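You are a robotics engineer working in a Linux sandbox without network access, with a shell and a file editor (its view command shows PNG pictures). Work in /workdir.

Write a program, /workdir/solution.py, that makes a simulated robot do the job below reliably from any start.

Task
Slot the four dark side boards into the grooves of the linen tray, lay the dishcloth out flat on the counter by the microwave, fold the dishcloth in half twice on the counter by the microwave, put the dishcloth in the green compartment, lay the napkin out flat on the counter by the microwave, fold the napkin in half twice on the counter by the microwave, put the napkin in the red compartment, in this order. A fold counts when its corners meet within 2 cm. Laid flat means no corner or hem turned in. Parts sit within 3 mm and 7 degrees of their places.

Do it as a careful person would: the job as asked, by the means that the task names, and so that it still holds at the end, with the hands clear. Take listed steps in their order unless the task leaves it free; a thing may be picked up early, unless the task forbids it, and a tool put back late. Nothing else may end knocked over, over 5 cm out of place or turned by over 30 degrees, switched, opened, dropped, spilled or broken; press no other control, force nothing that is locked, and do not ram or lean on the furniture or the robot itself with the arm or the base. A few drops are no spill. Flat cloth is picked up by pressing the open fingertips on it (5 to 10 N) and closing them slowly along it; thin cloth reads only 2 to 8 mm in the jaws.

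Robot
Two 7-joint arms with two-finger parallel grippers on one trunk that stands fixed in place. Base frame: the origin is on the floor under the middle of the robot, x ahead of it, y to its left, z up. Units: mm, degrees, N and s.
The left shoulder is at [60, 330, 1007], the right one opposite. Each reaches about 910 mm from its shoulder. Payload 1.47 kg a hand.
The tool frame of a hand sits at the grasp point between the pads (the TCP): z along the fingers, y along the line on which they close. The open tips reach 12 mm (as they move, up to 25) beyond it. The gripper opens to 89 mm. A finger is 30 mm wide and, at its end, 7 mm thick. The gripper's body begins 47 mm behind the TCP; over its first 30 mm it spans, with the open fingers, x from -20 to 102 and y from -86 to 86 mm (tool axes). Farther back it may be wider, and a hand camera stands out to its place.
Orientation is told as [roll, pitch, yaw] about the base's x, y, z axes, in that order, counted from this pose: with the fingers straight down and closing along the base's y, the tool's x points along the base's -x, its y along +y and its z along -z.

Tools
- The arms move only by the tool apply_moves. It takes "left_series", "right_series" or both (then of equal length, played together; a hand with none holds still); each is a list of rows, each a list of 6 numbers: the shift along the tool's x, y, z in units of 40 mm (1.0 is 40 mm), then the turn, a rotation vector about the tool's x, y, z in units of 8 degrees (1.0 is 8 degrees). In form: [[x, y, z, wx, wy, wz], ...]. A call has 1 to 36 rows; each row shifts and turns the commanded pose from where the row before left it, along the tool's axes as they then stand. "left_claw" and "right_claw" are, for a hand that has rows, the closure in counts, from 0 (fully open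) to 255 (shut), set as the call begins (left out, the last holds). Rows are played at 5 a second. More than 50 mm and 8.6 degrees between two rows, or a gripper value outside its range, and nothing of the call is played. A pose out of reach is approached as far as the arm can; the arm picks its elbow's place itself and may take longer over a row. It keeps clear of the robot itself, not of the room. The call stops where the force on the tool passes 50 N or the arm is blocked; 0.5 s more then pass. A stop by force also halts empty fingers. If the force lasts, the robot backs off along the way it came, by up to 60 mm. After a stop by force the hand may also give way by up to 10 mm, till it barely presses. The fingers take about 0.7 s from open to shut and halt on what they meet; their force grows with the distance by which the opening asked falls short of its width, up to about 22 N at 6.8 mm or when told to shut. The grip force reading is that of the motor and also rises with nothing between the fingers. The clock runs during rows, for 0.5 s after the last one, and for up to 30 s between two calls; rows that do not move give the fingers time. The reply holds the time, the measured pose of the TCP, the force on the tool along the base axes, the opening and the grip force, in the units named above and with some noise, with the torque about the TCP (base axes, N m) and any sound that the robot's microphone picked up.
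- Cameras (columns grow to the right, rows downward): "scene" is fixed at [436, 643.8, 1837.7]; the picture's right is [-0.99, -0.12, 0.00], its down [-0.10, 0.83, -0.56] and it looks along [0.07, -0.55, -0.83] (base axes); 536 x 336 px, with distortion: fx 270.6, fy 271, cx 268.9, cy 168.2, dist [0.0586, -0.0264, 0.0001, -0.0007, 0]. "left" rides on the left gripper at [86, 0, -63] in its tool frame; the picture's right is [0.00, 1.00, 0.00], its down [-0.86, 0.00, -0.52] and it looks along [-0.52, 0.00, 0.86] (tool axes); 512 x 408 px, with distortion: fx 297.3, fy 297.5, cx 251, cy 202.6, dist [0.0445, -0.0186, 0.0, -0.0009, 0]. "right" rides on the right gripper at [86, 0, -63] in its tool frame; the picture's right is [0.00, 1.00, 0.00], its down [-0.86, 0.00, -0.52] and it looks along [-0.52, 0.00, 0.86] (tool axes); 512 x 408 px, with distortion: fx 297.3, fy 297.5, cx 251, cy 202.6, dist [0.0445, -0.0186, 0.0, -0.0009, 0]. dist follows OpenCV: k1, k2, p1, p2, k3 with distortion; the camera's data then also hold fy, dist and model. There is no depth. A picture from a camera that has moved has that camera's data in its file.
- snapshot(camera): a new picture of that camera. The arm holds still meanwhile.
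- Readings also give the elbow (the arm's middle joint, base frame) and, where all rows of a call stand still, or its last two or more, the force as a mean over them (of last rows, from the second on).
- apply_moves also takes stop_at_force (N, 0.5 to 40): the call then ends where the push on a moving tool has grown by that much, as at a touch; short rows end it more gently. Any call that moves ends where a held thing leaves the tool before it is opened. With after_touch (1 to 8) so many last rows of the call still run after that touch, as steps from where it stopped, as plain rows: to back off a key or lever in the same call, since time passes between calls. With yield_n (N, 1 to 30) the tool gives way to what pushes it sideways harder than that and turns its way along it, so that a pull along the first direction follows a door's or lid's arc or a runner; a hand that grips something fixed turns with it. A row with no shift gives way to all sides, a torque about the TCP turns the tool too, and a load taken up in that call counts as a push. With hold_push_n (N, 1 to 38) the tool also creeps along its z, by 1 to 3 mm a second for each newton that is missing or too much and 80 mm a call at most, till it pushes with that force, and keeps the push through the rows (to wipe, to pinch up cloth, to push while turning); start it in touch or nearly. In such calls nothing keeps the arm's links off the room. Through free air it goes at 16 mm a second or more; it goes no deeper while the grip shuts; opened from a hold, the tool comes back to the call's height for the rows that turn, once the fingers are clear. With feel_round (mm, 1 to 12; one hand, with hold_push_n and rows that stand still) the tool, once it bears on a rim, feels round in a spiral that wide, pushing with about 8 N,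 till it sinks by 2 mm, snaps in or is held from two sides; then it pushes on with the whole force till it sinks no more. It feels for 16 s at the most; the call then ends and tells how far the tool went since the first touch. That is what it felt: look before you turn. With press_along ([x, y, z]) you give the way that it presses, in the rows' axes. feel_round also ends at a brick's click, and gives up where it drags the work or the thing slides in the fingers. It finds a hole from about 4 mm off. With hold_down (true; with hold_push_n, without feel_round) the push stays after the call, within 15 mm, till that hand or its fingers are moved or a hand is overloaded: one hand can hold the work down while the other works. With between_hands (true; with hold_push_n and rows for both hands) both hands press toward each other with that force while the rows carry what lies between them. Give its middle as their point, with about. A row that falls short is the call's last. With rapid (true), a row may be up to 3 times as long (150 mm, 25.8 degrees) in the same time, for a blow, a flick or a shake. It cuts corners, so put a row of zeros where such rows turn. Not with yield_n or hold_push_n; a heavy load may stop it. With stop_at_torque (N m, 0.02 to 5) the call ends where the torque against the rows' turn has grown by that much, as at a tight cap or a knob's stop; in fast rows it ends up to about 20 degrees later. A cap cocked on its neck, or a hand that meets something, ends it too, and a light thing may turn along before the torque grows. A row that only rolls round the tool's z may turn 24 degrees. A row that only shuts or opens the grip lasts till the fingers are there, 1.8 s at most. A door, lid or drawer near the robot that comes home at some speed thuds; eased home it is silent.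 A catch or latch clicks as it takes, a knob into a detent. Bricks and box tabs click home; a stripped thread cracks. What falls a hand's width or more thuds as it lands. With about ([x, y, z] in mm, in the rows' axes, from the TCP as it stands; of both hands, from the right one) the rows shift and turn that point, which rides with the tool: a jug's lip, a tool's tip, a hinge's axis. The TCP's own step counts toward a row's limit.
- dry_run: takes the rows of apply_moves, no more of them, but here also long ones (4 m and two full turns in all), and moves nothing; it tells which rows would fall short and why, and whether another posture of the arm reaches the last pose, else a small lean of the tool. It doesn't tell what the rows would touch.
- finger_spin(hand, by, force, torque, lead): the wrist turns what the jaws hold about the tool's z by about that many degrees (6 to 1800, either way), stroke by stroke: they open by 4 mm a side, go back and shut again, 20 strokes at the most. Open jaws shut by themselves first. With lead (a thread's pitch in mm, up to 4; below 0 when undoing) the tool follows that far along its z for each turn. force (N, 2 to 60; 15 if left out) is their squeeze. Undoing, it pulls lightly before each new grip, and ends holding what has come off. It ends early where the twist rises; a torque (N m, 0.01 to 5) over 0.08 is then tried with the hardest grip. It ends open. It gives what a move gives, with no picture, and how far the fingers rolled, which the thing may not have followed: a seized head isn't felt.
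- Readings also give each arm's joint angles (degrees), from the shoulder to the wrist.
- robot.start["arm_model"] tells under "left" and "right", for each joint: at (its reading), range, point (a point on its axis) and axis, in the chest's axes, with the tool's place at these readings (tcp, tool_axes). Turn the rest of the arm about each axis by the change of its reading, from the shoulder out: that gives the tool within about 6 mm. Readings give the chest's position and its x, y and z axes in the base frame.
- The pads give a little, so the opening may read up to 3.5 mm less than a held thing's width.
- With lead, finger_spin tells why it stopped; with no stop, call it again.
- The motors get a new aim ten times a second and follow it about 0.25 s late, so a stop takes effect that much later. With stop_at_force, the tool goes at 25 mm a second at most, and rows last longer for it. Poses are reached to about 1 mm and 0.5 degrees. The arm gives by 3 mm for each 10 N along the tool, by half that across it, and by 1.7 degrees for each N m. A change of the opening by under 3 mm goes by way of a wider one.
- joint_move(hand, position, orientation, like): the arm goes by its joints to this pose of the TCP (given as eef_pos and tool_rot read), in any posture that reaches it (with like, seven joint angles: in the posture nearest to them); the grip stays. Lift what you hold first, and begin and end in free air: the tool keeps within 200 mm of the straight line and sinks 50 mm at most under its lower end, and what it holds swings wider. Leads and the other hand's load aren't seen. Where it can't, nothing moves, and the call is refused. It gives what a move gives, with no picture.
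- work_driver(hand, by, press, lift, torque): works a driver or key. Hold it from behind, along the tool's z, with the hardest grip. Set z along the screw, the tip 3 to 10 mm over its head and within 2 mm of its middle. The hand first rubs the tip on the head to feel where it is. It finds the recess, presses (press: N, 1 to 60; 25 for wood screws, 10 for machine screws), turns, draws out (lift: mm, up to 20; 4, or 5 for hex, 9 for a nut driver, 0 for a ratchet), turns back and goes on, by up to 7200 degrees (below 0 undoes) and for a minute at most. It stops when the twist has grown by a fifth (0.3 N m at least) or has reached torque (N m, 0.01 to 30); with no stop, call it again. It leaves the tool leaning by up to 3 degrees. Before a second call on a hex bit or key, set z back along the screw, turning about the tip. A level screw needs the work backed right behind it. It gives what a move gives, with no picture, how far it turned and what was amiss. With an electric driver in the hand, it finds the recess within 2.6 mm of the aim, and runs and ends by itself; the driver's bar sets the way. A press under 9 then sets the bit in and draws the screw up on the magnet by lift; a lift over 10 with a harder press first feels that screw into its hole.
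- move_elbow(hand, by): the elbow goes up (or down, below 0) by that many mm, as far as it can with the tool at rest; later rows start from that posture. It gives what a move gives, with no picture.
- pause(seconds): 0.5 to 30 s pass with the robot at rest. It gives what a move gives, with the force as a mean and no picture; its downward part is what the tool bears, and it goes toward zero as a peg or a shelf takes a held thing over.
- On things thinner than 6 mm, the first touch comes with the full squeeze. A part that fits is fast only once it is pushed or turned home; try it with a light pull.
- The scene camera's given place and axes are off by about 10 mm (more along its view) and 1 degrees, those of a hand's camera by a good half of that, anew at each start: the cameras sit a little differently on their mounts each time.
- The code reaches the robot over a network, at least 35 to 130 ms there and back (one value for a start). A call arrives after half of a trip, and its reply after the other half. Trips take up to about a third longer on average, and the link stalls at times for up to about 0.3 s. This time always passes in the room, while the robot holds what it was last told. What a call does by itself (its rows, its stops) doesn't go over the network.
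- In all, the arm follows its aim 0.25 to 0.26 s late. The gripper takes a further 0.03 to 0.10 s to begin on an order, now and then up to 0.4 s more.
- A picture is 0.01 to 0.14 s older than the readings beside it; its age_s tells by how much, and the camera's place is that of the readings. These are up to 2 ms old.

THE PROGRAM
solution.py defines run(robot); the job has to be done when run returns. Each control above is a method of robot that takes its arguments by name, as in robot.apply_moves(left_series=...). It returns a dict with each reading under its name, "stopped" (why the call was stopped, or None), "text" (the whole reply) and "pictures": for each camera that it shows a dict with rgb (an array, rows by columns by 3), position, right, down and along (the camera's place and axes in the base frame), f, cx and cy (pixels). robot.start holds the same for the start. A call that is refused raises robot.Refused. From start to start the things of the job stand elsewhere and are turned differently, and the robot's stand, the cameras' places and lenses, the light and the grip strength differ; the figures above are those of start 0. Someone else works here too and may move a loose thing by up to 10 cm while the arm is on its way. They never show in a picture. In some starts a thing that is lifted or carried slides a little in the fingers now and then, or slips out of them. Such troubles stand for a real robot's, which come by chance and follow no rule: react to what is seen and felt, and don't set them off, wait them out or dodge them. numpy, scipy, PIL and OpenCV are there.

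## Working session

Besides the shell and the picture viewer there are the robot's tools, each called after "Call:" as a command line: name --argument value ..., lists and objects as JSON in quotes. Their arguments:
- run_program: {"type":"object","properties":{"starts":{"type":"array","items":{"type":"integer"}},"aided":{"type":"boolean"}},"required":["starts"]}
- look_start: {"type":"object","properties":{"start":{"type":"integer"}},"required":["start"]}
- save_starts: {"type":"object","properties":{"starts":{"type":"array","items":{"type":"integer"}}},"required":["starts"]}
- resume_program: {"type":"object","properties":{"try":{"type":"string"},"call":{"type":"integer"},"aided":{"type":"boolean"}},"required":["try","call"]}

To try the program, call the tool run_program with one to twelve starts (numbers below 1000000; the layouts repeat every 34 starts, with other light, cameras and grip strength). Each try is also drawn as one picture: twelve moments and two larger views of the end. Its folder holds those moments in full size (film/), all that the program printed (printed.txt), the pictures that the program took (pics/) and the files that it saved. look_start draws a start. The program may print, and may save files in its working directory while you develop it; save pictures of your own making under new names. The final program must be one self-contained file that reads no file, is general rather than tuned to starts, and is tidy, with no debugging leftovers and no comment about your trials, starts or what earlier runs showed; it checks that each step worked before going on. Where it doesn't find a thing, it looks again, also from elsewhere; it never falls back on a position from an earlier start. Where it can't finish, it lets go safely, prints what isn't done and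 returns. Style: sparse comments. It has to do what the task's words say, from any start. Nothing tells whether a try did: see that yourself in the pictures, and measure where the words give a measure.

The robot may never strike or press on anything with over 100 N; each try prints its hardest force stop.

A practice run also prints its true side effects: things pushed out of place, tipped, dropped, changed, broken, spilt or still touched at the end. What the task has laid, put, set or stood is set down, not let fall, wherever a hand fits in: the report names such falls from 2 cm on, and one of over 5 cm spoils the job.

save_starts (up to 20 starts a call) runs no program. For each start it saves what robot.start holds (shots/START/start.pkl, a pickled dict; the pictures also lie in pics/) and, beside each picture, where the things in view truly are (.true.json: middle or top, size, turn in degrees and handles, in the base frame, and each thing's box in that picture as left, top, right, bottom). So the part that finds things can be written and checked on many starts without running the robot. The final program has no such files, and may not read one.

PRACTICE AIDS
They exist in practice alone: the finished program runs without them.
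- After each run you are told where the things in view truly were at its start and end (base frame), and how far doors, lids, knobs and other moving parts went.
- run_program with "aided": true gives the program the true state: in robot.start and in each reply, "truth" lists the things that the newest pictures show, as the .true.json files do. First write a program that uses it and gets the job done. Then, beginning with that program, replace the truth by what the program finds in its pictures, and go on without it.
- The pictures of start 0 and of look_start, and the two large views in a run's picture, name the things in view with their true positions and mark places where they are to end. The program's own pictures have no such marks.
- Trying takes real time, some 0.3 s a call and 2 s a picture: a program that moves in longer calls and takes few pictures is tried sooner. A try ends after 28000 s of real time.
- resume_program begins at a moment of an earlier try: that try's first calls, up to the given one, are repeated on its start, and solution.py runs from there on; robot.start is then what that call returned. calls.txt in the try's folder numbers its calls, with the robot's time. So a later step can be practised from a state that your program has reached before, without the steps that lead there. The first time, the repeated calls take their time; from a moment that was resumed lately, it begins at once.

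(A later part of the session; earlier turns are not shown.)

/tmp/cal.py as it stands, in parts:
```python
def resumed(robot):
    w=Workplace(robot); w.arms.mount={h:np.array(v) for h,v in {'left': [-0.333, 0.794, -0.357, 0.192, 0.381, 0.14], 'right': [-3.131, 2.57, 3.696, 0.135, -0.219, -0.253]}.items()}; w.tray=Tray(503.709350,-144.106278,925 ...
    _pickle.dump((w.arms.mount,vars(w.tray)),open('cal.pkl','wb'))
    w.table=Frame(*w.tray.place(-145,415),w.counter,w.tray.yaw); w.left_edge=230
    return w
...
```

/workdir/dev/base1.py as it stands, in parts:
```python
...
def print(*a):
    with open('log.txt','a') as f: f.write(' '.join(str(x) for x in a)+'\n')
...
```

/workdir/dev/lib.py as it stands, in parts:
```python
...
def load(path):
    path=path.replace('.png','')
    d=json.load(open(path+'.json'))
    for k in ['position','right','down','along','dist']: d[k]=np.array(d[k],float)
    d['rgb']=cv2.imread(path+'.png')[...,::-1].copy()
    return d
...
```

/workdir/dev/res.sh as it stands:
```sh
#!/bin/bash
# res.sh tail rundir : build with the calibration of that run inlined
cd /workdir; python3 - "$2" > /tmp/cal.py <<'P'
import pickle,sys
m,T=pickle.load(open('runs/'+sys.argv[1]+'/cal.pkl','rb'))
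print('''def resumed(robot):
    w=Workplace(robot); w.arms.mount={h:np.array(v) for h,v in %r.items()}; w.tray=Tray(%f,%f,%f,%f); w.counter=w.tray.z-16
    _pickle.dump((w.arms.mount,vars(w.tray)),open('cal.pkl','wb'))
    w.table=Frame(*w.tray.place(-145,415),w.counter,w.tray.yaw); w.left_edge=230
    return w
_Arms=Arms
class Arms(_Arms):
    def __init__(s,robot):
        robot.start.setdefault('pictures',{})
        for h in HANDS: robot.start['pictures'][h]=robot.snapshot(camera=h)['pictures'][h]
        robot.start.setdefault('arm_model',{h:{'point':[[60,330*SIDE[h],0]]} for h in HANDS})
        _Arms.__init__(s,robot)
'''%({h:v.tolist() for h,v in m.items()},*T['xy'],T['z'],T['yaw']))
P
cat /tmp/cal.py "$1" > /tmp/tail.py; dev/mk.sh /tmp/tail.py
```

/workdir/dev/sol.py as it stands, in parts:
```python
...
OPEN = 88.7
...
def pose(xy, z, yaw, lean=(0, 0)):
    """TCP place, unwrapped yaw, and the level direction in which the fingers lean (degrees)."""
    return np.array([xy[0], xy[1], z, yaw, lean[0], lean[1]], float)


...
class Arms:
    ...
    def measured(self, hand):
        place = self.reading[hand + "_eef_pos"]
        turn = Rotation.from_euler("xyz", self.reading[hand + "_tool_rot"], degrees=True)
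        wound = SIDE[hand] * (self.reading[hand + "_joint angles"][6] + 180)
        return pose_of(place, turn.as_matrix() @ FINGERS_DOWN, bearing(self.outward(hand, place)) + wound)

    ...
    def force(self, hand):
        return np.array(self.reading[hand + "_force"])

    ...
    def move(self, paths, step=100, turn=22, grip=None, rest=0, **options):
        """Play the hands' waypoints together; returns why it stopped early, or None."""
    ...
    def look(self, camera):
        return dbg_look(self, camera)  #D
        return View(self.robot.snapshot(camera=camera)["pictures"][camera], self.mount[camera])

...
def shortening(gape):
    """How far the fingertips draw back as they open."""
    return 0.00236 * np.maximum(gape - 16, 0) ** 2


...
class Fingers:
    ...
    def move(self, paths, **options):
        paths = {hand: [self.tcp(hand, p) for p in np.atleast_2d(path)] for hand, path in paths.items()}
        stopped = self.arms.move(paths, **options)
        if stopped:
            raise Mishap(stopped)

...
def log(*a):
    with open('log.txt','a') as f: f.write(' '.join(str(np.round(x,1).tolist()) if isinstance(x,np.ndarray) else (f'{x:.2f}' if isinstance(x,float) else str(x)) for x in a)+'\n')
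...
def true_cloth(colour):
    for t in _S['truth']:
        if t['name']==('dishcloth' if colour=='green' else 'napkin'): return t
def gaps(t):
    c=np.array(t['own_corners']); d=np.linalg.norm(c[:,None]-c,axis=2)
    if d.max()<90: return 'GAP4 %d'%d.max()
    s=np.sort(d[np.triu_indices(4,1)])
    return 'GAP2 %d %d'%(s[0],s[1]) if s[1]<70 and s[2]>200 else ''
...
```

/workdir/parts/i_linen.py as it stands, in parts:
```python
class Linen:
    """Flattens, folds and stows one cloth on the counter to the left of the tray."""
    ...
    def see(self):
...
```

```bash
cd /workdir && sed -n '61,92p' runs/056_start98/log.txt | grep -v "untwisted\|folded?" | cut -c1-170; echo; tail -12 runs/056_start69/log.txt | cut -c1-200; cat dev/f1.py | head -30; ls runs/056_start69/w*.jpg | tail -3; ls runs/056_start69/tile*.jpg | tail -1
```

```text
see#6 t 289.80 76779 [[634, 183, 911], [349, 201, 911], [361, 479, 911], [643, 465, 915]] 0.99 919 
  flat? 277 [277.0, 274.0] dent 3 [5, 1, 1, -3]
  do iron -1.49 [[627.0, 184.0], -0.0]
  do iron 2.65 [[637.0, 462.0], -0.0]
see#7 t 315.20 76592 [[639, 177, 911], [357, 197, 911], [368, 475, 911], [651, 459, 914]] 0.99 920 
  flat? 277 [277.0, 273.0] dent 3 [5, 2, 1, 0]
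  ends [[505.8, 463.7], [493.8, 190.0]]
shut l t 326.10 rt 756 [506.6, 443.7, 935.9, 267.2, 0.3, 0.2] F [-0.4, -0.5, 8.9] w 2.40 22.60 q [-41, 0, 27, 122, 0, 57, 73]
shut r t 326.10 rt 756 [492.5, 209.0, 938.0, -92.6, 0.1, 1.5] F [-0.3, -0.2, 9.2] w 5.10 15.10 q [38, 54, 32, 46, -25, 84, -28]
SHORT [460.0, -390.0, 1177.0, -180.0, 0.0, 0.0] r t 344.80 rt 826 [443.1, -384.2, 1170.5, -180.0, 0.1, 0.4] F [0.4, 0.7, 0.0] w 45.50 0.10 q [62, -27, -50, 97, -20, 100, 
see#8 t 349.10 37024 [[290, 290, 908], [294, 284, 911], [572, 280, 920], [575, 272, 913]] 0.51 927 GAP2 7 11
crease l t 355.80 rt 854 [554.5, 139.1, 936.6, 180.0, 0.4, 0.0] F [-1.7, 0.8, 8.2] w 0.00 18.30 q [-35, 26, 65, 105, -26, 65, 39]
crease r t 355.80 rt 854 [325.6, 141.4, 937.0, -180.0, 0.1, 16.2] F [0.1, -0.2, 1.2] w 0.10 18.80 q [22, 8, 37, 119, 6, 41, 55]
see#9 t 362.60 37017 [[289, 279, 904], [291, 264, 906], [570, 268, 918], [573, 265, 913]] 0.51 921 GAP2 6 15
  hem left -46.00 11.00 18.00 16.39
  hem right -46.00 104.00 22.00 18.00
  w shut [[298, 275, 933], [294, 260, 938], [559, 256, 919], [563, 254, 913]] [4.9, 8.1] [[1, 0, 8], [1, 0, 0]] [2, 2]
  w lifted [[311, 274, 981], [310, 260, 986], [558, 257, 919], [561, 254, 913]] [3.2, 7.7] [[0, 1, 0], [0, 0, 1]] [2, 2]
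NOTE 0
  mid l [342.0, 255.0] [-0.0, -39.0] [[349, 254, 911], [344, 246, 917]]
  mid r [363.0, 112.0] [21.0, -182.0] []
  w laid [[348, 258, 944], [347, 243, 950], [348, 254, 911], [343, 245, 919]] [3.2, 3.7] [[1, 0, 0], [0, 0, 1]] [4, 2]
see#11 t 399.90 18602 [[333, 256, 917], [333, 240, 920], [348, 254, 911], [341, 246, 915]] 0.26 937 GAP4 22
NOTE untidy 0.91
see#12 t 401.60 18811 [[333, 256, 917], [333, 240, 920], [348, 254, 911], [341, 246, 915]] 0.26 937 GAP4 22
  do shake_out 6.41 [[334.0, 251.0]]

tray [504.7, -146.2] -0.73
  hem left 18.00 11.00 -31.00 -99.00
  hem right 18.00 113.00 -39.00 -99.00
see#21 t 602.70 20858 [[339, 293, 908], [340, 286, 903], [342, 286, 902], [341, 285, 900]] 0.26 924 GAP4 11
  hem left 23.00 11.00 21.00 17.00
  hem right 23.00 113.97 22.97 14.17
  w shut [[348, 293, 938], [348, 287, 938], [348, 285, 935], [350, 284, 933]] [3.1, 3.6] [[1, 0, 5], [1, 0, 6]] [3, 4]
  w lifted [[365, 292, 986], [365, 285, 986], [365, 284, 984], [366, 283, 981]] [3.1, 3.2] [[0, 0, -1], [0, 0, 0]] [1, 1]
NOTE 0
  w laid [[442, 27, 984], [441, 20, 985], [441, 19, 983], [442, 17, 980]] [3.1, 3.2] [[0, -1, -1], [0, 0, 0]] [2, 1]
NOTE in 0.95 93
final#22 t 636.00 [-20.0, 4.0] [[475, 29, 931], [413, 23, 929], [412, 21, 928], [412, 20, 927]] 0.27 959 GAP4 63
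import sys,glob,re,numpy as np
for run in sys.argv[1:]:
 for f in sorted(glob.glob(f'/workdir/runs/{run}_start*/log.txt')):
  L=open(f).read().split('\n'); prev=None; sh=[]
  for l in L:
    if l.startswith('shut'): sh.append(np.array(eval(re.search(r'\[.*?\]',l).group())))
    if l.startswith('see#') and '[[' in l:
        c=np.array(eval(re.search(r'\[\[.*\]\]',l).group()),float); area=int(l.split()[3])
        if prev is not None and prev[1]>68000 and 34000<area<50000 and len(sh)==2:
            p=prev[0]; out=[]
            way=np.array([0,-1.]) if run>='039' else None
            for s in sh:
                xy=s[:2]+24*np.radians(s[4:6]); i=np.argsort(np.linalg.norm(p[:,:2]-xy,axis=1))[:2]; i=i[np.argsort(p[i,0])]; j=[k for k in range(4) if k not in i]
                u=p[i[1],:2]-p[i[0],:2]; n=np.linalg.norm(u); u/=n
                e=c[i,:2].mean(0)-c[j,:2].mean(0); e/=np.linalg.norm(e); v=np.array([-e[1],e[0]]); v*=np.sign(v[1]); d=c[i[0]]-c[i[1]]
                out.append('at %3d of %3d: near-far across %3d along %3d z %3d'%((xy-p[i[0],:2])@u,n,d[:2]@v,d[:2]@e,d[2]))
            print(f.split('/')[-2].ljust(12),prev[1],' | '.join(out))
        prev=(c,area); sh=[]
runs/056_start69/w10.jpg
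runs/056_start69/w11.jpg
runs/056_start69/w12.jpg
runs/056_start69/tile22.jpg
```

```bash
cd /workdir && grep -ln "slide\|slid" dev/t_e*.py dev/*linen*.py dev/keep*/i_linen.py; cat > dev/t_e23.py <<'P'
def trial(robot):
    w=resumed(robot); a=w.arms; w.find_table=lambda: w.table; c=Linen(w,'green'); c.folds=2; F=c.fingers; o=c.see(); n=[0]
    def shot(tag):
        v=a.look('left'); t=true_cloth('green')
        log('EXP',tag,a.force('left'),a.measured('left')[:3],*((np.array(t['own_corners']).astype(int).tolist(),gaps(t),t['top_z'],t['centre']) if t else ()))
    way=c.ahead
    at=lambda al,z: pose(o.centre+al*way,z-shortening(OPEN),180)
    F.move({'left':[at(0,70),at(0,14)]},step=[80,30],grip=OPEN); 
    x=0
    for z,d in ((8,-15),(6,15),(4,-15),(2.5,15),(1,-30),(1,30)):
        F.move({'left':at(x,z)},step=5,rest=1); F.move({'left':at(x+d,z)},step=5,rest=1); x+=d; shot('slid %g %d'%(z,d))
    F.move({'left':at(x,70)},step=20); shot('up')
P
dev/res.sh dev/t_e23.py 054_start35
```

```text
(no output)
```

Call:
resume_program --try "054_start35" --call 97 --aided true

```text
start 35: the program ran to its end; ended at 199 s after 26 calls; force stops 0; side effects: none; picture: runs/061_start35/film.png
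truly, at the start (base frame, mm): side board middle [502.0, -380.0, 942.0], turned -3.0 degrees; side board middle [500.0, -414.0, 942.0], turned -3.0 degrees; side board middle [498.0, -448.0, 942.0], turned -3.0 degrees; side board middle [496.0, -482.0, 942.0], turned -3.0 degrees; dishcloth middle [631.0, 150.0, 929.0], its own corners [[591.0, 243.0, 929.0], [699.0, 179.0, 911.0], [693.0, 146.0, 920.0], [516.0, 171.0, 911.0]], 26% lying open; counter by the microwave top [630.0, 250.0, 910.0], turned -90.0 degrees; green compartment top [502.0, -242.0, 926.0], turned -90.0 degrees; napkin middle [775.0, 393.0, 933.0], its own corners [[786.0, 369.0, 911.0], [751.0, 288.0, 913.0], [796.0, 324.0, 911.0], [776.0, 477.0, 911.0]], 20% lying open; red compartment top [502.0, -48.0, 926.0], turned -90.0 degrees; ham strip middle [457.0, -644.0, 921.0], turned -2.0 degrees; cheddar strip middle [457.0, -572.0, 920.0], turned -2.0 degrees; tomato slice middle [457.0, -716.0, 921.0], turned -2.0 degrees; filling tray middle [505.0, -680.0, 914.0], turned -90.0 degrees; mozzarella slice middle [457.0, -788.0, 921.0], turned -2.0 degrees; ham strip middle [553.0, -644.0, 921.0], turned 2.0 degrees; cheddar strip middle [553.0, -572.0, 920.0], turned 2.0 degrees
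truly, at the end (base frame, mm): side board middle [502.0, -380.0, 942.0], turned -3.0 degrees; side board middle [500.0, -414.0, 942.0], turned -3.0 degrees; side board middle [498.0, -448.0, 942.0], turned -3.0 degrees; side board middle [496.0, -482.0, 942.0], turned -3.0 degrees; dishcloth middle [463.0, 238.0, 915.0], its own corners [[401.0, 306.0, 923.0], [404.0, 310.0, 923.0], [403.0, 312.0, 925.0], [405.0, 308.0, 919.0]], 26% lying open; counter by the microwave top [630.0, 250.0, 910.0], turned -90.0 degrees; green compartment top [502.0, -242.0, 926.0], turned -90.0 degrees; napkin middle [775.0, 393.0, 933.0], its own corners [[786.0, 369.0, 911.0], [751.0, 288.0, 913.0], [796.0, 324.0, 911.0], [776.0, 477.0, 911.0]], 20% lying open; red compartment top [502.0, -48.0, 926.0], turned -90.0 degrees; slotted rack middle [499.0, -431.0, 918.0], turned -93.0 degrees; cheddar strip middle [457.0, -572.0, 920.0], turned -2.0 degrees; cheddar strip middle [553.0, -572.0, 920.0], turned 2.0 degrees; linen tray middle [505.0, -145.0, 933.0], turned -90.0 degrees; ham strip middle [457.0, -644.0, 921.0], turned -2.0 degrees; ham strip middle [553.0, -644.0, 921.0], turned 2.0 degrees; bread slice middle [712.0, -269.0, 928.0]
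```

```bash
cd /workdir && r=$(ls -d runs/* | tail -1); cut -c1-220 $r/log.txt; cat parts/g_boards.py
```

```text
untwisted [36, -14, -37, 93, -8, 98, 0] r t 176.80 rt 8 [459.5, -390.6, 1178.3, -180.2, 0.1, -0.2] F [0.3, -0.3, -0.2] w 88.50 0.10 q [-9, -11, 0, 93, 0, 97, -8]
see#1 t 176.80 18345 [[397, 304, 923], [400, 308, 923], [398, 311, 926], [401, 307, 919]] 0.26 931 GAP4 8
EXP slid 8 -15 [-0.2, -0.5, -0.5] [442.7, 236.9, 928.6] [[389, 301, 923], [392, 305, 923], [390, 307, 926], [393, 304, 919]] GAP4 8 931.00 [456.0, 238.0, 915.0]
EXP slid 6 15 [0.4, 0.5, 0.3] [457.8, 237.7, 927.9] [[402, 306, 923], [405, 310, 923], [404, 312, 926], [405, 309, 919]] GAP4 7 931.00 [464.0, 238.0, 915.0]
EXP slid 4 -15 [0.8, 0.1, 1.6] [442.8, 237.2, 927.0] [[387, 306, 923], [391, 310, 923], [389, 312, 926], [391, 309, 919]] GAP4 7 932.00 [449.0, 238.0, 915.0]
EXP slid 2.5 15 [-1.4, -0.5, 3.7] [457.4, 237.6, 926.3] [[401, 306, 923], [405, 310, 924], [403, 312, 926], [405, 309, 919]] GAP4 7 931.00 [463.0, 238.0, 915.0]
EXP slid 1 -30 [1.4, 0.4, 5.3] [429.9, 238.1, 925.8] [[374, 306, 923], [378, 310, 924], [376, 313, 927], [378, 309, 919]] GAP4 9 932.00 [436.0, 239.0, 915.0]
EXP slid 1 30 [-2.3, 1.2, 5.9] [457.8, 237.1, 926.0] [[402, 305, 923], [405, 309, 924], [404, 312, 926], [405, 308, 919]] GAP4 8 931.00 [464.0, 238.0, 915.0]
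EXP up [-0.3, -0.2, -0.5] [457.9, 238.4, 991.2] [[401, 306, 923], [404, 310, 923], [403, 312, 925], [405, 308, 919]] GAP4 7 931.00 [463.0, 238.0, 915.0]


class Joiner:
    """Moves the side boards from the rack into the tray's grooves with the right hand."""

    HAND = "right"
    LEAN, DIP, CARRY, GAPE, TOUCH = 20.0, 2.5, 72.0, 26.0, 27.7
    GRASP = np.array([6.0, 4.0])

    def __init__(self, place):
        self.place, self.arms = place, place.arms
        self.top = place.counter + BOARD_TOP
        self.depth = TRAY_FLOOR + BOARD_HEIGHT - BOARD_TOP
        self.grasp = self.GRASP.copy()
        self.waiting, self.disturbed, self.source = [], False, None

    def holding(self, middle, yaw, rise=0.0, dip=0.0):
        """The hand's pose with the held board's top edge at middle, raised, and dipped at its near end."""
        ahead = self.grasp[0] - np.radians(dip) * (BOARD_HEIGHT + self.grasp[1])
        return pose(middle + ahead * heading(yaw), self.top + self.grasp[1] + rise, yaw - 180,
                    (self.LEAN + dip) * heading(yaw))

    def has_board(self):
        return 2 < self.arms.width(self.HAND) < 8

    def find_boards(self):
        arms, tray = self.arms, self.place.tray
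        for spot in ((0, -290), (90, -330), (0, -420), (140, -150)):
            centre, views = tray.place(*spot), []
            for lean in (-10, 10):
                above = arms.viewpoint(self.HAND, np.r_[centre, self.top], 310, -180, (25, lean))
                arms.move({self.HAND: above}, grip=OPEN, rest=1)
                views.append(arms.look(self.HAND))
            boards = [(middle, yaw) for middle, yaw in standing_boards(views, centre, self.top)
                      if (np.abs(tray.local(middle)) > TRAY_HALF + 20).any()]
            if boards:
                return sorted(boards, key=lambda board: np.linalg.norm(board[0] - tray.xy))
        raise Failure("no standing side board was found")

    def fetch(self):
        arms, hand = self.arms, self.HAND
        for attempt in range(8):
            self.grasp = self.GRASP.copy()
            self.waiting = self.waiting or self.find_boards()
            middle, yaw = self.waiting.pop(attempt // 2 % len(self.waiting))
            ahead = middle + 15 * heading(yaw)
            arms.move({hand: [self.holding(ahead, yaw, self.CARRY), self.holding(ahead, yaw, 36)]},
                      step=[80, 30], grip=self.GAPE, rest=1)
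            rough = middle  #D
            middle = board_close_up(arms.look(hand), middle, yaw, self.top)
            log("closeup", None if middle is None else middle - rough)  #D
            if middle is not None and self.pick(middle, yaw):
                self.source = middle, yaw
                return
            arms.move({hand: shifted(arms.aim[hand], z=60)}, step=30, grip=self.GAPE)
            self.waiting = []
        raise Failure("a side board could not be picked up")

    def pick(self, middle, yaw, rise=0.0):
        arms, hand = self.arms, self.HAND
        self.grasp = self.GRASP.copy()
        arms.move({hand: [self.holding(middle, yaw, rise + 29), self.holding(middle, yaw, rise)]}, step=5, stop_at_force=5)
        if arms.measured(hand)[2] < self.top + rise + 14:
            arms.grip([hand], 0)
            now = arms.measured(hand)
            self.grasp = np.array([(now[:2] - middle) @ heading(yaw), now[2] - self.top - rise])
            arms.move({hand: [shifted(arms.aim[hand], z=z) for z in (16, self.CARRY)]}, step=[6, 30])
        self.disturbed |= not self.has_board()
        return self.has_board()

    def line_up(self, groove):
        """Measure the groove and the held board in one picture, with the board's end clear of the tray."""
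        arms, hand = self.arms, self.HAND
        for _ in range(3):
            tray = self.place.tray
            middle, yaw = tray.place(*groove[:2]), tray.yaw + groove[2]
            beyond = tray.place(groove[0] + 30, groove[1])
            arms.move({hand: self.holding(beyond, yaw, self.CARRY)}, step=45, turn=14, rest=1)
            if not self.has_board():
                raise Mishap("the board slipped out")
            view = arms.look(hand)
            offset = self.place.tray_offset(view)
            if offset is not None and np.linalg.norm(offset) < 2:
                now = arms.measured(hand)
                held = board_close_up(view, now[:2] - self.grasp[0] * heading(yaw), yaw, now[2] - self.grasp[1])
                log("offset", offset, "grasp", self.grasp, "inhand", None if held is None else np.array([heading(yaw), heading(yaw + 90)]) @ (now[:2] - held))  #D
                if held is not None:
                    self.grasp[0] = (now[:2] - held) @ heading(yaw)
                    offset += np.clip((now[:2] - held) @ heading(yaw + 90), -1, 1) * heading(yaw + 90)
                return middle + offset, yaw
            self.place.relocate_tray(hand)
        raise Failure("the linen tray keeps moving")

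    def regrip(self, groove):
        """Stand the board on the tray's floor, aslant over its groove, and take a fresh hold of it."""
        arms, hand = self.arms, self.HAND
        middle, yaw = self.line_up(groove)
        yaw += 2.5 * np.sign(groove[1])
        self.grasp[1] = self.GRASP[1]
        standing = self.holding(middle, yaw, self.depth)
        arms.move({hand: shifted(standing, z=55)})
        arms.move({hand: standing}, step=5, stop_at_force=3)
        arms.grip([hand], 10)
        arms.move({hand: standing}, step=3, stop_at_force=8)
        arms.grip([hand], 0)
        self.grasp[1] += arms.measured(hand)[2] - standing[2]
        say(arms, hand, "regripped")  #D
        arms.move({hand: shifted(standing, z=self.CARRY - self.depth)}, step=20)

    def slot(self, middle, yaw):
        """Dip the near corner into the groove, slide it to the groove's end, and lower the rest."""
        arms, hand = self.arms, self.HAND
        drop = np.radians(self.DIP) * (BOARD_LENGTH / 2 + self.grasp[0])

        def dipped(along, aside, corner_height):
            return self.holding(middle + along * heading(yaw) + aside * heading(yaw + 90), yaw,
                                self.depth + drop + corner_height, self.DIP)

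        arms.move({hand: dipped(3, 0, 22)}, step=25)
        for aside in (0, 0.8, -0.8, 1.6, -1.6):
            corner = middle + (3 - BOARD_LENGTH / 2) * heading(yaw) + aside * heading(yaw + 90)
            arms.aim[hand] = arms.measured(hand)
            if arms.move({hand: [dipped(3, aside, 6), dipped(3, aside, 2)]}, step=[5, 4], stop_at_force=3):
                raise Mishap("the board has slid in the fingers")
            arms.settle(hand, dipped(3, aside, 2), np.r_[corner, self.place.tray.z + 2], 0.45)
            arms.aim[hand] = dipped(3, aside, 2 + arms.measured(hand)[2] - dipped(3, aside, 2)[2])
            arms.move({hand: dipped(3, aside, -4.5)}, step=2, stop_at_force=2.5)
            say(arms, hand, "corner %s" % (arms.measured(hand) - dipped(3, 0, 0)).round(1))  #D
            if arms.measured(hand)[2] < dipped(3, aside, -1.4)[2]:
                break
        else:
            raise Mishap("the groove was not felt")
        for along in (-1.5, -3):
            arms.move({hand: dipped(along, aside, -4.5)}, step=2)
            say(arms, hand, "slid %s" % (arms.measured(hand) - dipped(0, 0, 0)).round(1))  #D
            level = self.holding(middle + (along + 1) * heading(yaw) + aside * heading(yaw + 90), yaw)
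            arms.move({hand: [dipped(along, aside, -9.3), shifted(level, z=1.5), shifted(level, z=-3)]},
                      step=2, turn=1, stop_at_force=6)
            say(arms, hand, "down %s" % (arms.measured(hand) - level).round(1))  #D
            if arms.measured(hand)[2] < level[2] + 4:
                break
        if not self.has_board():
            raise Mishap("the board slipped out")

    def press_home(self, middle, yaw):
        """Let go, and press on the top edge to feel that the board is home; else pick it up again."""
        arms, hand = self.arms, self.HAND
        arms.grip([hand], 18)
        home = pose(middle, self.top + self.TOUCH, yaw - 180, self.LEAN * heading(yaw))
        over = shifted(home, z=14)
        arms.move({hand: [shifted(arms.aim[hand], z=34), over]}, step=20)
        arms.move({hand: [over, over, shifted(home, z=-8)]}, step=3, grip=0, stop_at_force=4)
        proud = arms.measured(hand)[2] - home[2]
        say(arms, hand, "pressed %.1f" % proud)  #D
        arms.move({hand: shifted(over, z=14)})
        if proud > 2.2:
            arms.grip([hand], self.GAPE)
            self.pick(middle, yaw, proud)
        if not -3 < proud <= 2.2:
            raise Mishap("the board is not home")

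    def fit(self, groove):
        for attempt in range(6):
            try:
                if not self.has_board():
                    self.fetch()
                if attempt or self.disturbed:
                    self.regrip(groove)
                middle, yaw = self.line_up(groove)
                self.slot(middle, yaw)
                return self.press_home(middle, yaw)
            except Mishap as mishap:
                log("MISHAP", mishap)  #D
                self.disturbed |= not self.has_board()
                clear = self.arms.measured(self.HAND)
                clear[2] = self.top + self.CARRY + 10
                self.arms.move({self.HAND: clear}, step=20)
        raise Failure("a side board would not go into its groove")

    def recover(self):
        """Put a board that is still held back where it stood."""
        arms, hand = self.arms, self.HAND
        if self.source and self.has_board():
            arms.move({hand: self.holding(*self.source, self.CARRY)}, step=45, turn=14)
            arms.move({hand: self.holding(*self.source)}, step=5, stop_at_force=4)
        arms.grip([hand], self.GAPE)
        arms.move({hand: shifted(arms.aim[hand], z=80)}, step=30)

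    def work(self):
        for groove in GROOVES:
            self.fit(groove)
            self.place.relocate_tray(self.HAND)
```

```bash
cd /workdir && cat > dev/cr.py <<'P'
import sys,glob,re,ast,pickle,numpy as np
for r in sys.argv[1].split(','):
  for d in sorted(glob.glob(f'/workdir/runs/{r}_start*')):
    K=[k for k in (pickle.load(open(f,'rb')) for f in sorted(glob.glob(d+'/k*.pkl'))) if k['kind']=='see' and k['truth']]
    for a,b,c in zip(K,K[1:],K[2:]):
        if (a['folds'],b['folds'],c['folds'])==(0,1,1):
            C=np.array(a['truth']['own_corners']); nr,fr,fl,nl=[np.argmax(C[:,:2]@w) for w in((-1,-1),(1,-1),(1,1),(-1,1))]
            out=[]
            for k in (b,c):
                D=np.array(k['truth']['own_corners']); P=k['extra']; x=P[:,0]
                w=[np.ptp(P[abs(x-s)<10,1]) for s in (x.min()+35,x.max()-25)]
                out.append('w %d %d top %d near %s far %s'%(*w,k['truth']['top_z']-910,(D[nr]-D[fr])[:2].astype(int),(D[nl]-D[fl])[:2].astype(int)))
            print(d[-11:],a['colour'][0],' > '.join(out))
P
python3 dev/cr.py 054,056; sed -n 1,170p parts/d_clothsee.py | grep -n "def \|^class" ; sed -n '/def end/,/def flat/p' parts/d_clothsee.py
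```

```text
054_start15 g w 130 135 top 26 near [6 8] far [ 4 12] > w 134 135 top 13 near [7 2] far [3 3]
/054_start2 g w 141 139 top 14 near [ -5 -13] far [-13   8] > w 141 141 top 13 near [ -5 -13] far [-12   7]
054_start22 g w 131 134 top 26 near [13  6] far [ 5 10] > w 135 135 top 11 near [14  0] far [4 3]
054_start26 r w 143 143 top 20 near [-8 11] far [-1  6] > w 145 148 top 14 near [-9  5] far [-3  3]
054_start34 g w 130 134 top 23 near [8 8] far [ 6 12] > w 133 136 top 18 near [7 0] far [7 7]
054_start34 r w 143 143 top 15 near [-10  18] far [3 5] > w 143 145 top 13 near [-11  12] far [0 1]
054_start35 g w 139 140 top 16 near [-1 10] far [-4  8] > w 140 139 top 11 near [-1  3] far [-6  2]
054_start35 r w 144 146 top 16 near [-10   8] far [2 4] > w 145 146 top 13 near [-11   2] far [0 1]
054_start37 r w 142 142 top 15 near [-4  9] far [-2 14] > w 145 142 top 12 near [-3  3] far [-3  7]
054_start39 g w 136 135 top 17 near [6 7] far [3 5] > w 139 137 top 13 near [6 4] far [3 1]
054_start48 g w 136 138 top 22 near [ 7 -1] far [ 7 30] > w 139 141 top 19 near [ 7 -1] far [ 8 29]
054_start48 r w 142 146 top 14 near [-2  7] far [4 6] > w 144 148 top 12 near [-3  5] far [4 4]
054_start56 g w 120 134 top 24 near [ 4 -5] far [ 1 14] > w 131 135 top 9 near [ 2 -4] far [-2  6]
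054_start67 g w 136 138 top 15 near [2 3] far [-2  3] > w 138 140 top 11 near [4 3] far [-3  2]
054_start67 r w 143 145 top 15 near [-2  9] far [4 7] > w 145 147 top 13 near [0 8] far [5 1]
/054_start7 g w 129 136 top 17 near [8 4] far [ 7 14] > w 135 136 top 14 near [9 2] far [6 6]
/054_start7 r w 142 145 top 14 near [-4  2] far [2 7] > w 143 147 top 12 near [-3  2] far [2 4]
56_start101 g w 139 141 top 14 near [-6  4] far [-3  7] > w 139 142 top 11 near [-5  3] far [-4  2]
56_start101 r w 141 145 top 14 near [-1  5] far [2 4] > w 144 147 top 12 near [0 4] far [2 2]
056_start69 g w 141 141 top 15 near [ 1 11] far [-3  6] > w 141 141 top 11 near [1 7] far [-4 -1]
056_start69 r w 142 145 top 15 near [-1  6] far [2 5] > w 144 147 top 13 near [0 3] far [0 3]
056_start71 g w 130 135 top 16 near [7 3] far [ 6 10] > w 134 136 top 13 near [7 2] far [3 5]
056_start71 r w 143 145 top 15 near [-3  5] far [-1 11] > w 143 148 top 10 near [-2  5] far [-1  6]
056_start72 g w 135 134 top 16 near [4 4] far [2 4] > w 138 136 top 15 near [3 2] far [ 0 -1]
056_start72 r w 145 144 top 13 near [-9  7] far [-9 -1] > w 143 145 top 11 near [-10   5] far [-9 -2]
056_start73 g w 132 136 top 27 near [ 7 10] far [6 6] > w 136 136 top 14 near [6 3] far [2 3]
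056_start73 r w 142 142 top 19 near [-10   8] far [-2 11] > w 144 147 top 13 near [-10   2] far [-2  2]
056_start74 g w 133 134 top 25 near [ 8 10] far [3 2] > w 135 134 top 12 near [9 3] far [1 0]
056_start76 g w 127 134 top 25 near [ 4 15] far [11  8] > w 134 135 top 12 near [-3  4] far [7 2]
056_start77 g w 132 142 top 27 near [ 1 19] far [10 11] > w 141 142 top 17 near [-8 18] far [10  4]
056_start82 g w 131 134 top 24 near [8 6] far [1 7] > w 134 135 top 12 near [6 0] far [-3  3]
056_start84 g w 140 141 top 16 near [-5 -7] far [-7  4] > w 139 142 top 15 near [-5 -7] far [-5  2]
056_start84 r w 142 144 top 16 near [-6 13] far [2 7] > w 144 146 top 14 near [-8  4] far [-3  4]
056_start89 g w 139 137 top 15 near [-1 11] far [-1  8] > w 139 140 top 8 near [0 6] far [-2  2]
056_start98 g w 131 134 top 17 near [ 4 -6] far [-3  8] > w 136 135 top 11 near [  2 -15] far [-3  3]
3:def disc(radius):
7:def cross(a, b):
11:def bounding_corner(points, out, aside):
17:class Corner:
20:    def __init__(self, outline, index, whiteness):
38:    def likeness(self, outline, whiteness):
48:    def hems(self, sense):
54:class Outline:
57:    def __init__(self, points, whole, stripes):
68:    def whiteness(self, xy):
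72:    def hem(self, first, second):
79:    def adjacent(self, first, second):
88:    def frame(self):
93:    def tips(self, body=(1, 0)):
100:    def end(self, body):
106:    def full_corners(self):
114:    def square(self, side, slack):
124:    def flat(self, side):
129:    def fullness(self):
132:    def oblong(self, width, length):
138:    def nearest(self, xy):
141:    def depth(self, xy):
145:def cloth_dye(view, colour):
153:def cloth_outlines(view, colour, grid, z):
    def end(self, body):
        """The left and the right corner of the side opposite body."""
        tips = self.tips(body)
        way = unit(tips[2] + tips[3] - tips[0] - tips[1])
        return [bounding_corner(self.points, -way, heading(bearing(way) + turn)) for turn in (90, -90)]

    def full_corners(self):
        """Where the corners would be if each side ran on as straight as its middle."""
        tips, lines = self.tips(), []
        for a, b in zip(np.roll(tips, 1, 0), tips):
            middle = self.points[np.linalg.norm(self.points - self.nearest((a + b) / 2), axis=1) < 75]
            lines.append((middle.mean(0), np.linalg.svd(middle - middle.mean(0), full_matrices=False)[2][0]))
        return [a + u * cross(b - a, v) / cross(u, v) for (a, u), (b, v) in zip(lines, lines[1:] + lines[:1])]

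    def square(self, side, slack):
        """Whether it is the open cloth, with no corner or hem drawn in by more than slack."""
        tips = self.tips()
        diagonals = np.linalg.norm(tips[:2] - tips[2:], axis=1) / np.sqrt(2)
        if min(np.sqrt(self.area), *diagonals + 8) < side - 8 - slack:
            return False
        dent = max(cv2.pointPolygonTest(tips.astype(np.float32), tuple(point), True) for point in self.points)
        if slack > 20: log("  flat?", round(np.sqrt(self.area)), diagonals.round(), "dent", round(dent), [round(-self.depth(c)) for c in self.full_corners()])  #D
        return dent < 8 + slack and min(map(self.depth, self.full_corners())) > -slack

    def flat(self, side):
```

```bash
cd /workdir && mkdir -p dev/keep061 && cp parts/* dev/keep061/ && cat dev/ed.py && sed -n 1,30p parts/b_tray.py && cat dev/cal.sh | tail -32 && python3 dev/stw.py 056 | cut -c1-200
```

```text
def sub(f,a,b):
    f='/workdir/'+f; s=open(f).read(); assert a in s,(f,a); open(f,'w').write(s.replace(a,b,1))
def between(f,a,b,new):
    f='/workdir/'+f; s=open(f).read(); i=s.index(a); j=s.index(b,i+1) if b else len(s); open(f,'w').write(s[:i]+new+s[j:])


def sharp_edge(view, points, normals, reach):
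    """Slide pixels along their normals to where the colour is halfway between its two sides."""
    offsets = np.linspace(-reach, reach, 21)
    taps = (points[:, None] + offsets[:, None] * normals[:, None]).astype(np.float32)
    profile = cv2.remap(view.rgb.astype(np.float32), taps, None, cv2.INTER_LINEAR)
    inner, outer = profile[:, :2].mean(1, keepdims=True), profile[:, -2:].mean(1, keepdims=True)
    share = ((profile - inner) * (outer - inner)).sum(2) / (((outer - inner) ** 2).sum(2) + 1e-6)
    beyond = np.clip(2 * share - 0.5, 0, 1).sum(1)
    return points + normals * ((len(offsets) / 2 - beyond) * (offsets[1] - offsets[0]))[:, None]


def disc_outlines(view):
    """Outlines of the round green and red marks that lie on light wood."""
    red, blue = view.tints()
    wood = (red > 0.05) & (red < 0.55) & (blue < -0.18)
    found = {"green": [], "red": []}
    for colour, level in (("green", -0.12 - red), ("red", red - 0.66), ("red", red - 0.42)):
        fine = cv2.resize(level, None, fx=3, fy=3, interpolation=cv2.INTER_LINEAR) > 0
        for contour in cv2.findContours(fine.astype(np.uint8), cv2.RETR_LIST, cv2.CHAIN_APPROX_NONE)[0]:
            if len(contour) < 40:
                continue
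            outline = (contour[:, 0] - 1) / 3.0
            centre, size, angle = cv2.fitEllipse(outline.astype(np.float32))
            if not min(size) > max(3, 0.3 * max(size)):
                continue
            frame = np.array([heading(angle), heading(angle + 90)])
            roundness = np.abs(np.linalg.norm(2 * (outline - centre) @ frame.T / size, axis=1) - 1).max()
            spokes = heading(np.arange(0, 360, 10)).T * size / 2 @ frame
F={2:338.2,7:302.4,15:425.0,22:319.2,26:355.4,34:358.6,35:316.3,37:331.3,39:352.8,48:319.9,56:320.1,67:327.8}; D={}
for s,f in F.items():
    m,T=pickle.load(open('runs/049_start%d/cal.pkl'%s,'rb')); D[f]=(s,{h:v.round(3).tolist() for h,v in m.items()},[float(x) for x in (*T['xy'],T['z'],T['yaw'])])
print('_CAL=%r'%D)
print('''def quick(robot):
    w=Workplace(robot); s,m,T=_CAL[round(robot.start['pictures']['scene']['f'],1)]
    w.arms.mount={h:np.array(v) for h,v in m.items()}; w.tray=Tray(*T); w.counter=w.tray.z-16
    w.arms.move({h:w.rest_pose(h) for h in HANDS}); _pickle.dump((w.arms.mount,vars(w.tray)),open('cal.pkl','wb'))
    return w,s
class Enough(Exception): pass
def dump(c):
    o=c.see(); p=c.fingers.easiest([Pinch('left',o.centre,heading(a),60) for a in (0,90)],c.place.tray.mark(c.colour),0)
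    try:
        c.fingers.pinch([p],9); m=c.place.tray.mark(c.colour)
        c.fingers.carry({'left':[p.raised(300),pose(m,300,p.yaw),pose(m,70,p.yaw)]},60)
    except Mishap: pass
    c.fingers.let_go(['left'],50)
def limited(c,limit,slack=75):
    a=c.arms; n=[0]; oo=c.open_out; see=c.see
    def open_out(o):
        if n[0] or a.reading['clock']>limit: raise Enough
        oo(o)
    def see2():
        n[0]=max(n[0],c.folds)
        if a.reading['clock']>limit+slack: raise Failure('time')
        return see()
    c.open_out=open_out; c.see=see2
    try: c.work(); final(c); return True
    except Enough: log('NOTE enough')
''')
Q
cat /tmp/cal.py "$1" > /tmp/tail.py; dev/mk.sh /tmp/tail.py
56/101 see -22,0,6 -18,-3,4 -27,-5,-3 -19,-2,-2 | held 20,20 16,18 22,13 13,19 w[4.0,3.7] | F 6,-1,12 9,-3,9 0,-7,7 5,0,5
56/101 see -17,0,-1 -18,-4,-4 -16,-2,-10 -17,-3,-11 | held 19,29 19,24 19,25 17,23 w[3.3,3.5] | F 6,0,5 4,-4,5 0,-3,4 0,-4,3
56/69 see -15,0,12 -16,-6,11 -17,-4,10 -15,-7,7 | held 14,33 14,27 13,29 9,27 w[3.6,4.1] | F 4,0,11 3,-6,10 0,-5,8 3,-6,6
56/69 see -24,0,-2 -23,-7,-7 -21,-7,-8 -22,-8,-10 | held 27,34 28,27 26,26 23,24 w[3.1,3.2] | F 63,0,5 1,-6,3 0,-8,2 0,-9,1
56/71 see -27,-14,-10 -26,-15,-12 -7,-9,-22 -7,0,-24 | held 42,11 37,12 6,21 9,26 w[4.7,5.2] | F 2,-20,31 0,-17,31 10,-6,4 0,0,9
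56/71 see -23,0,-8 -20,-4,-16 -19,-8,-19 -17,-4,-20 | held 15,28 16,24 14,16 13,20 w[2.9,3.0] | F 8,0,9 3,-3,4 0,-8,4 2,-5,4
56/72 see -20,0,1 -22,0,-1 -16,-2,-11 -15,-1,-13 | held 19,30 16,28 16,26 15,28 w[3.8,4.3] | F 7,0,6 3,-2,6 0,-4,3 0,-2,1
56/72 see -24,0,0 -20,-2,-3 -21,-2,-12 -16,-1,-6 | held 26,28 19,23 23,23 15,27 w[3.5,3.6] | F 5,-1,21 4,-4,18 0,-3,19 5,0,15
56/73 see -14,-8,15 -15,-8,13 -11,-2,5 -13,0,1 | held 23,21 19,22 16,27 13,30 w[4.1,4.6] | F 0,-10,22 2,-10,19 0,-4,12 0,0,5
56/73 see -18,0,-3 -13,-2,-8 -15,-4,-10 -15,-5,-11 | held 15,33 14,30 14,27 13,26 w[2.6,3.0] | F 4,0,6 4,-2,2 0,-4,2 0,-3,1
56/82 see -25,-5,6 -23,-4,5 -21,-4,1 -13,0,-7 | held 32,19 28,20 25,18 14,24 w[4.0,3.9] | F 0,-5,15 0,-5,13 0,-4,8 5,0,1
56/84 see -19,-6,14 -15,0,11 -25,-13,4 -17,-9,5 | held 20,23 15,27 22,12 12,18 w[3.7,4.2] | F 11,-2,20 12,0,14 0,-13,11 8,-10,10
56/84 see -18,0,1 -14,-4,-8 -18,-7,-10 -19,-8,-11 | held 18,29 17,28 19,22 19,22 w[3.2,2.6] | F 7,0,8 6,-3,1 0,-7,2 0,-7,1
```

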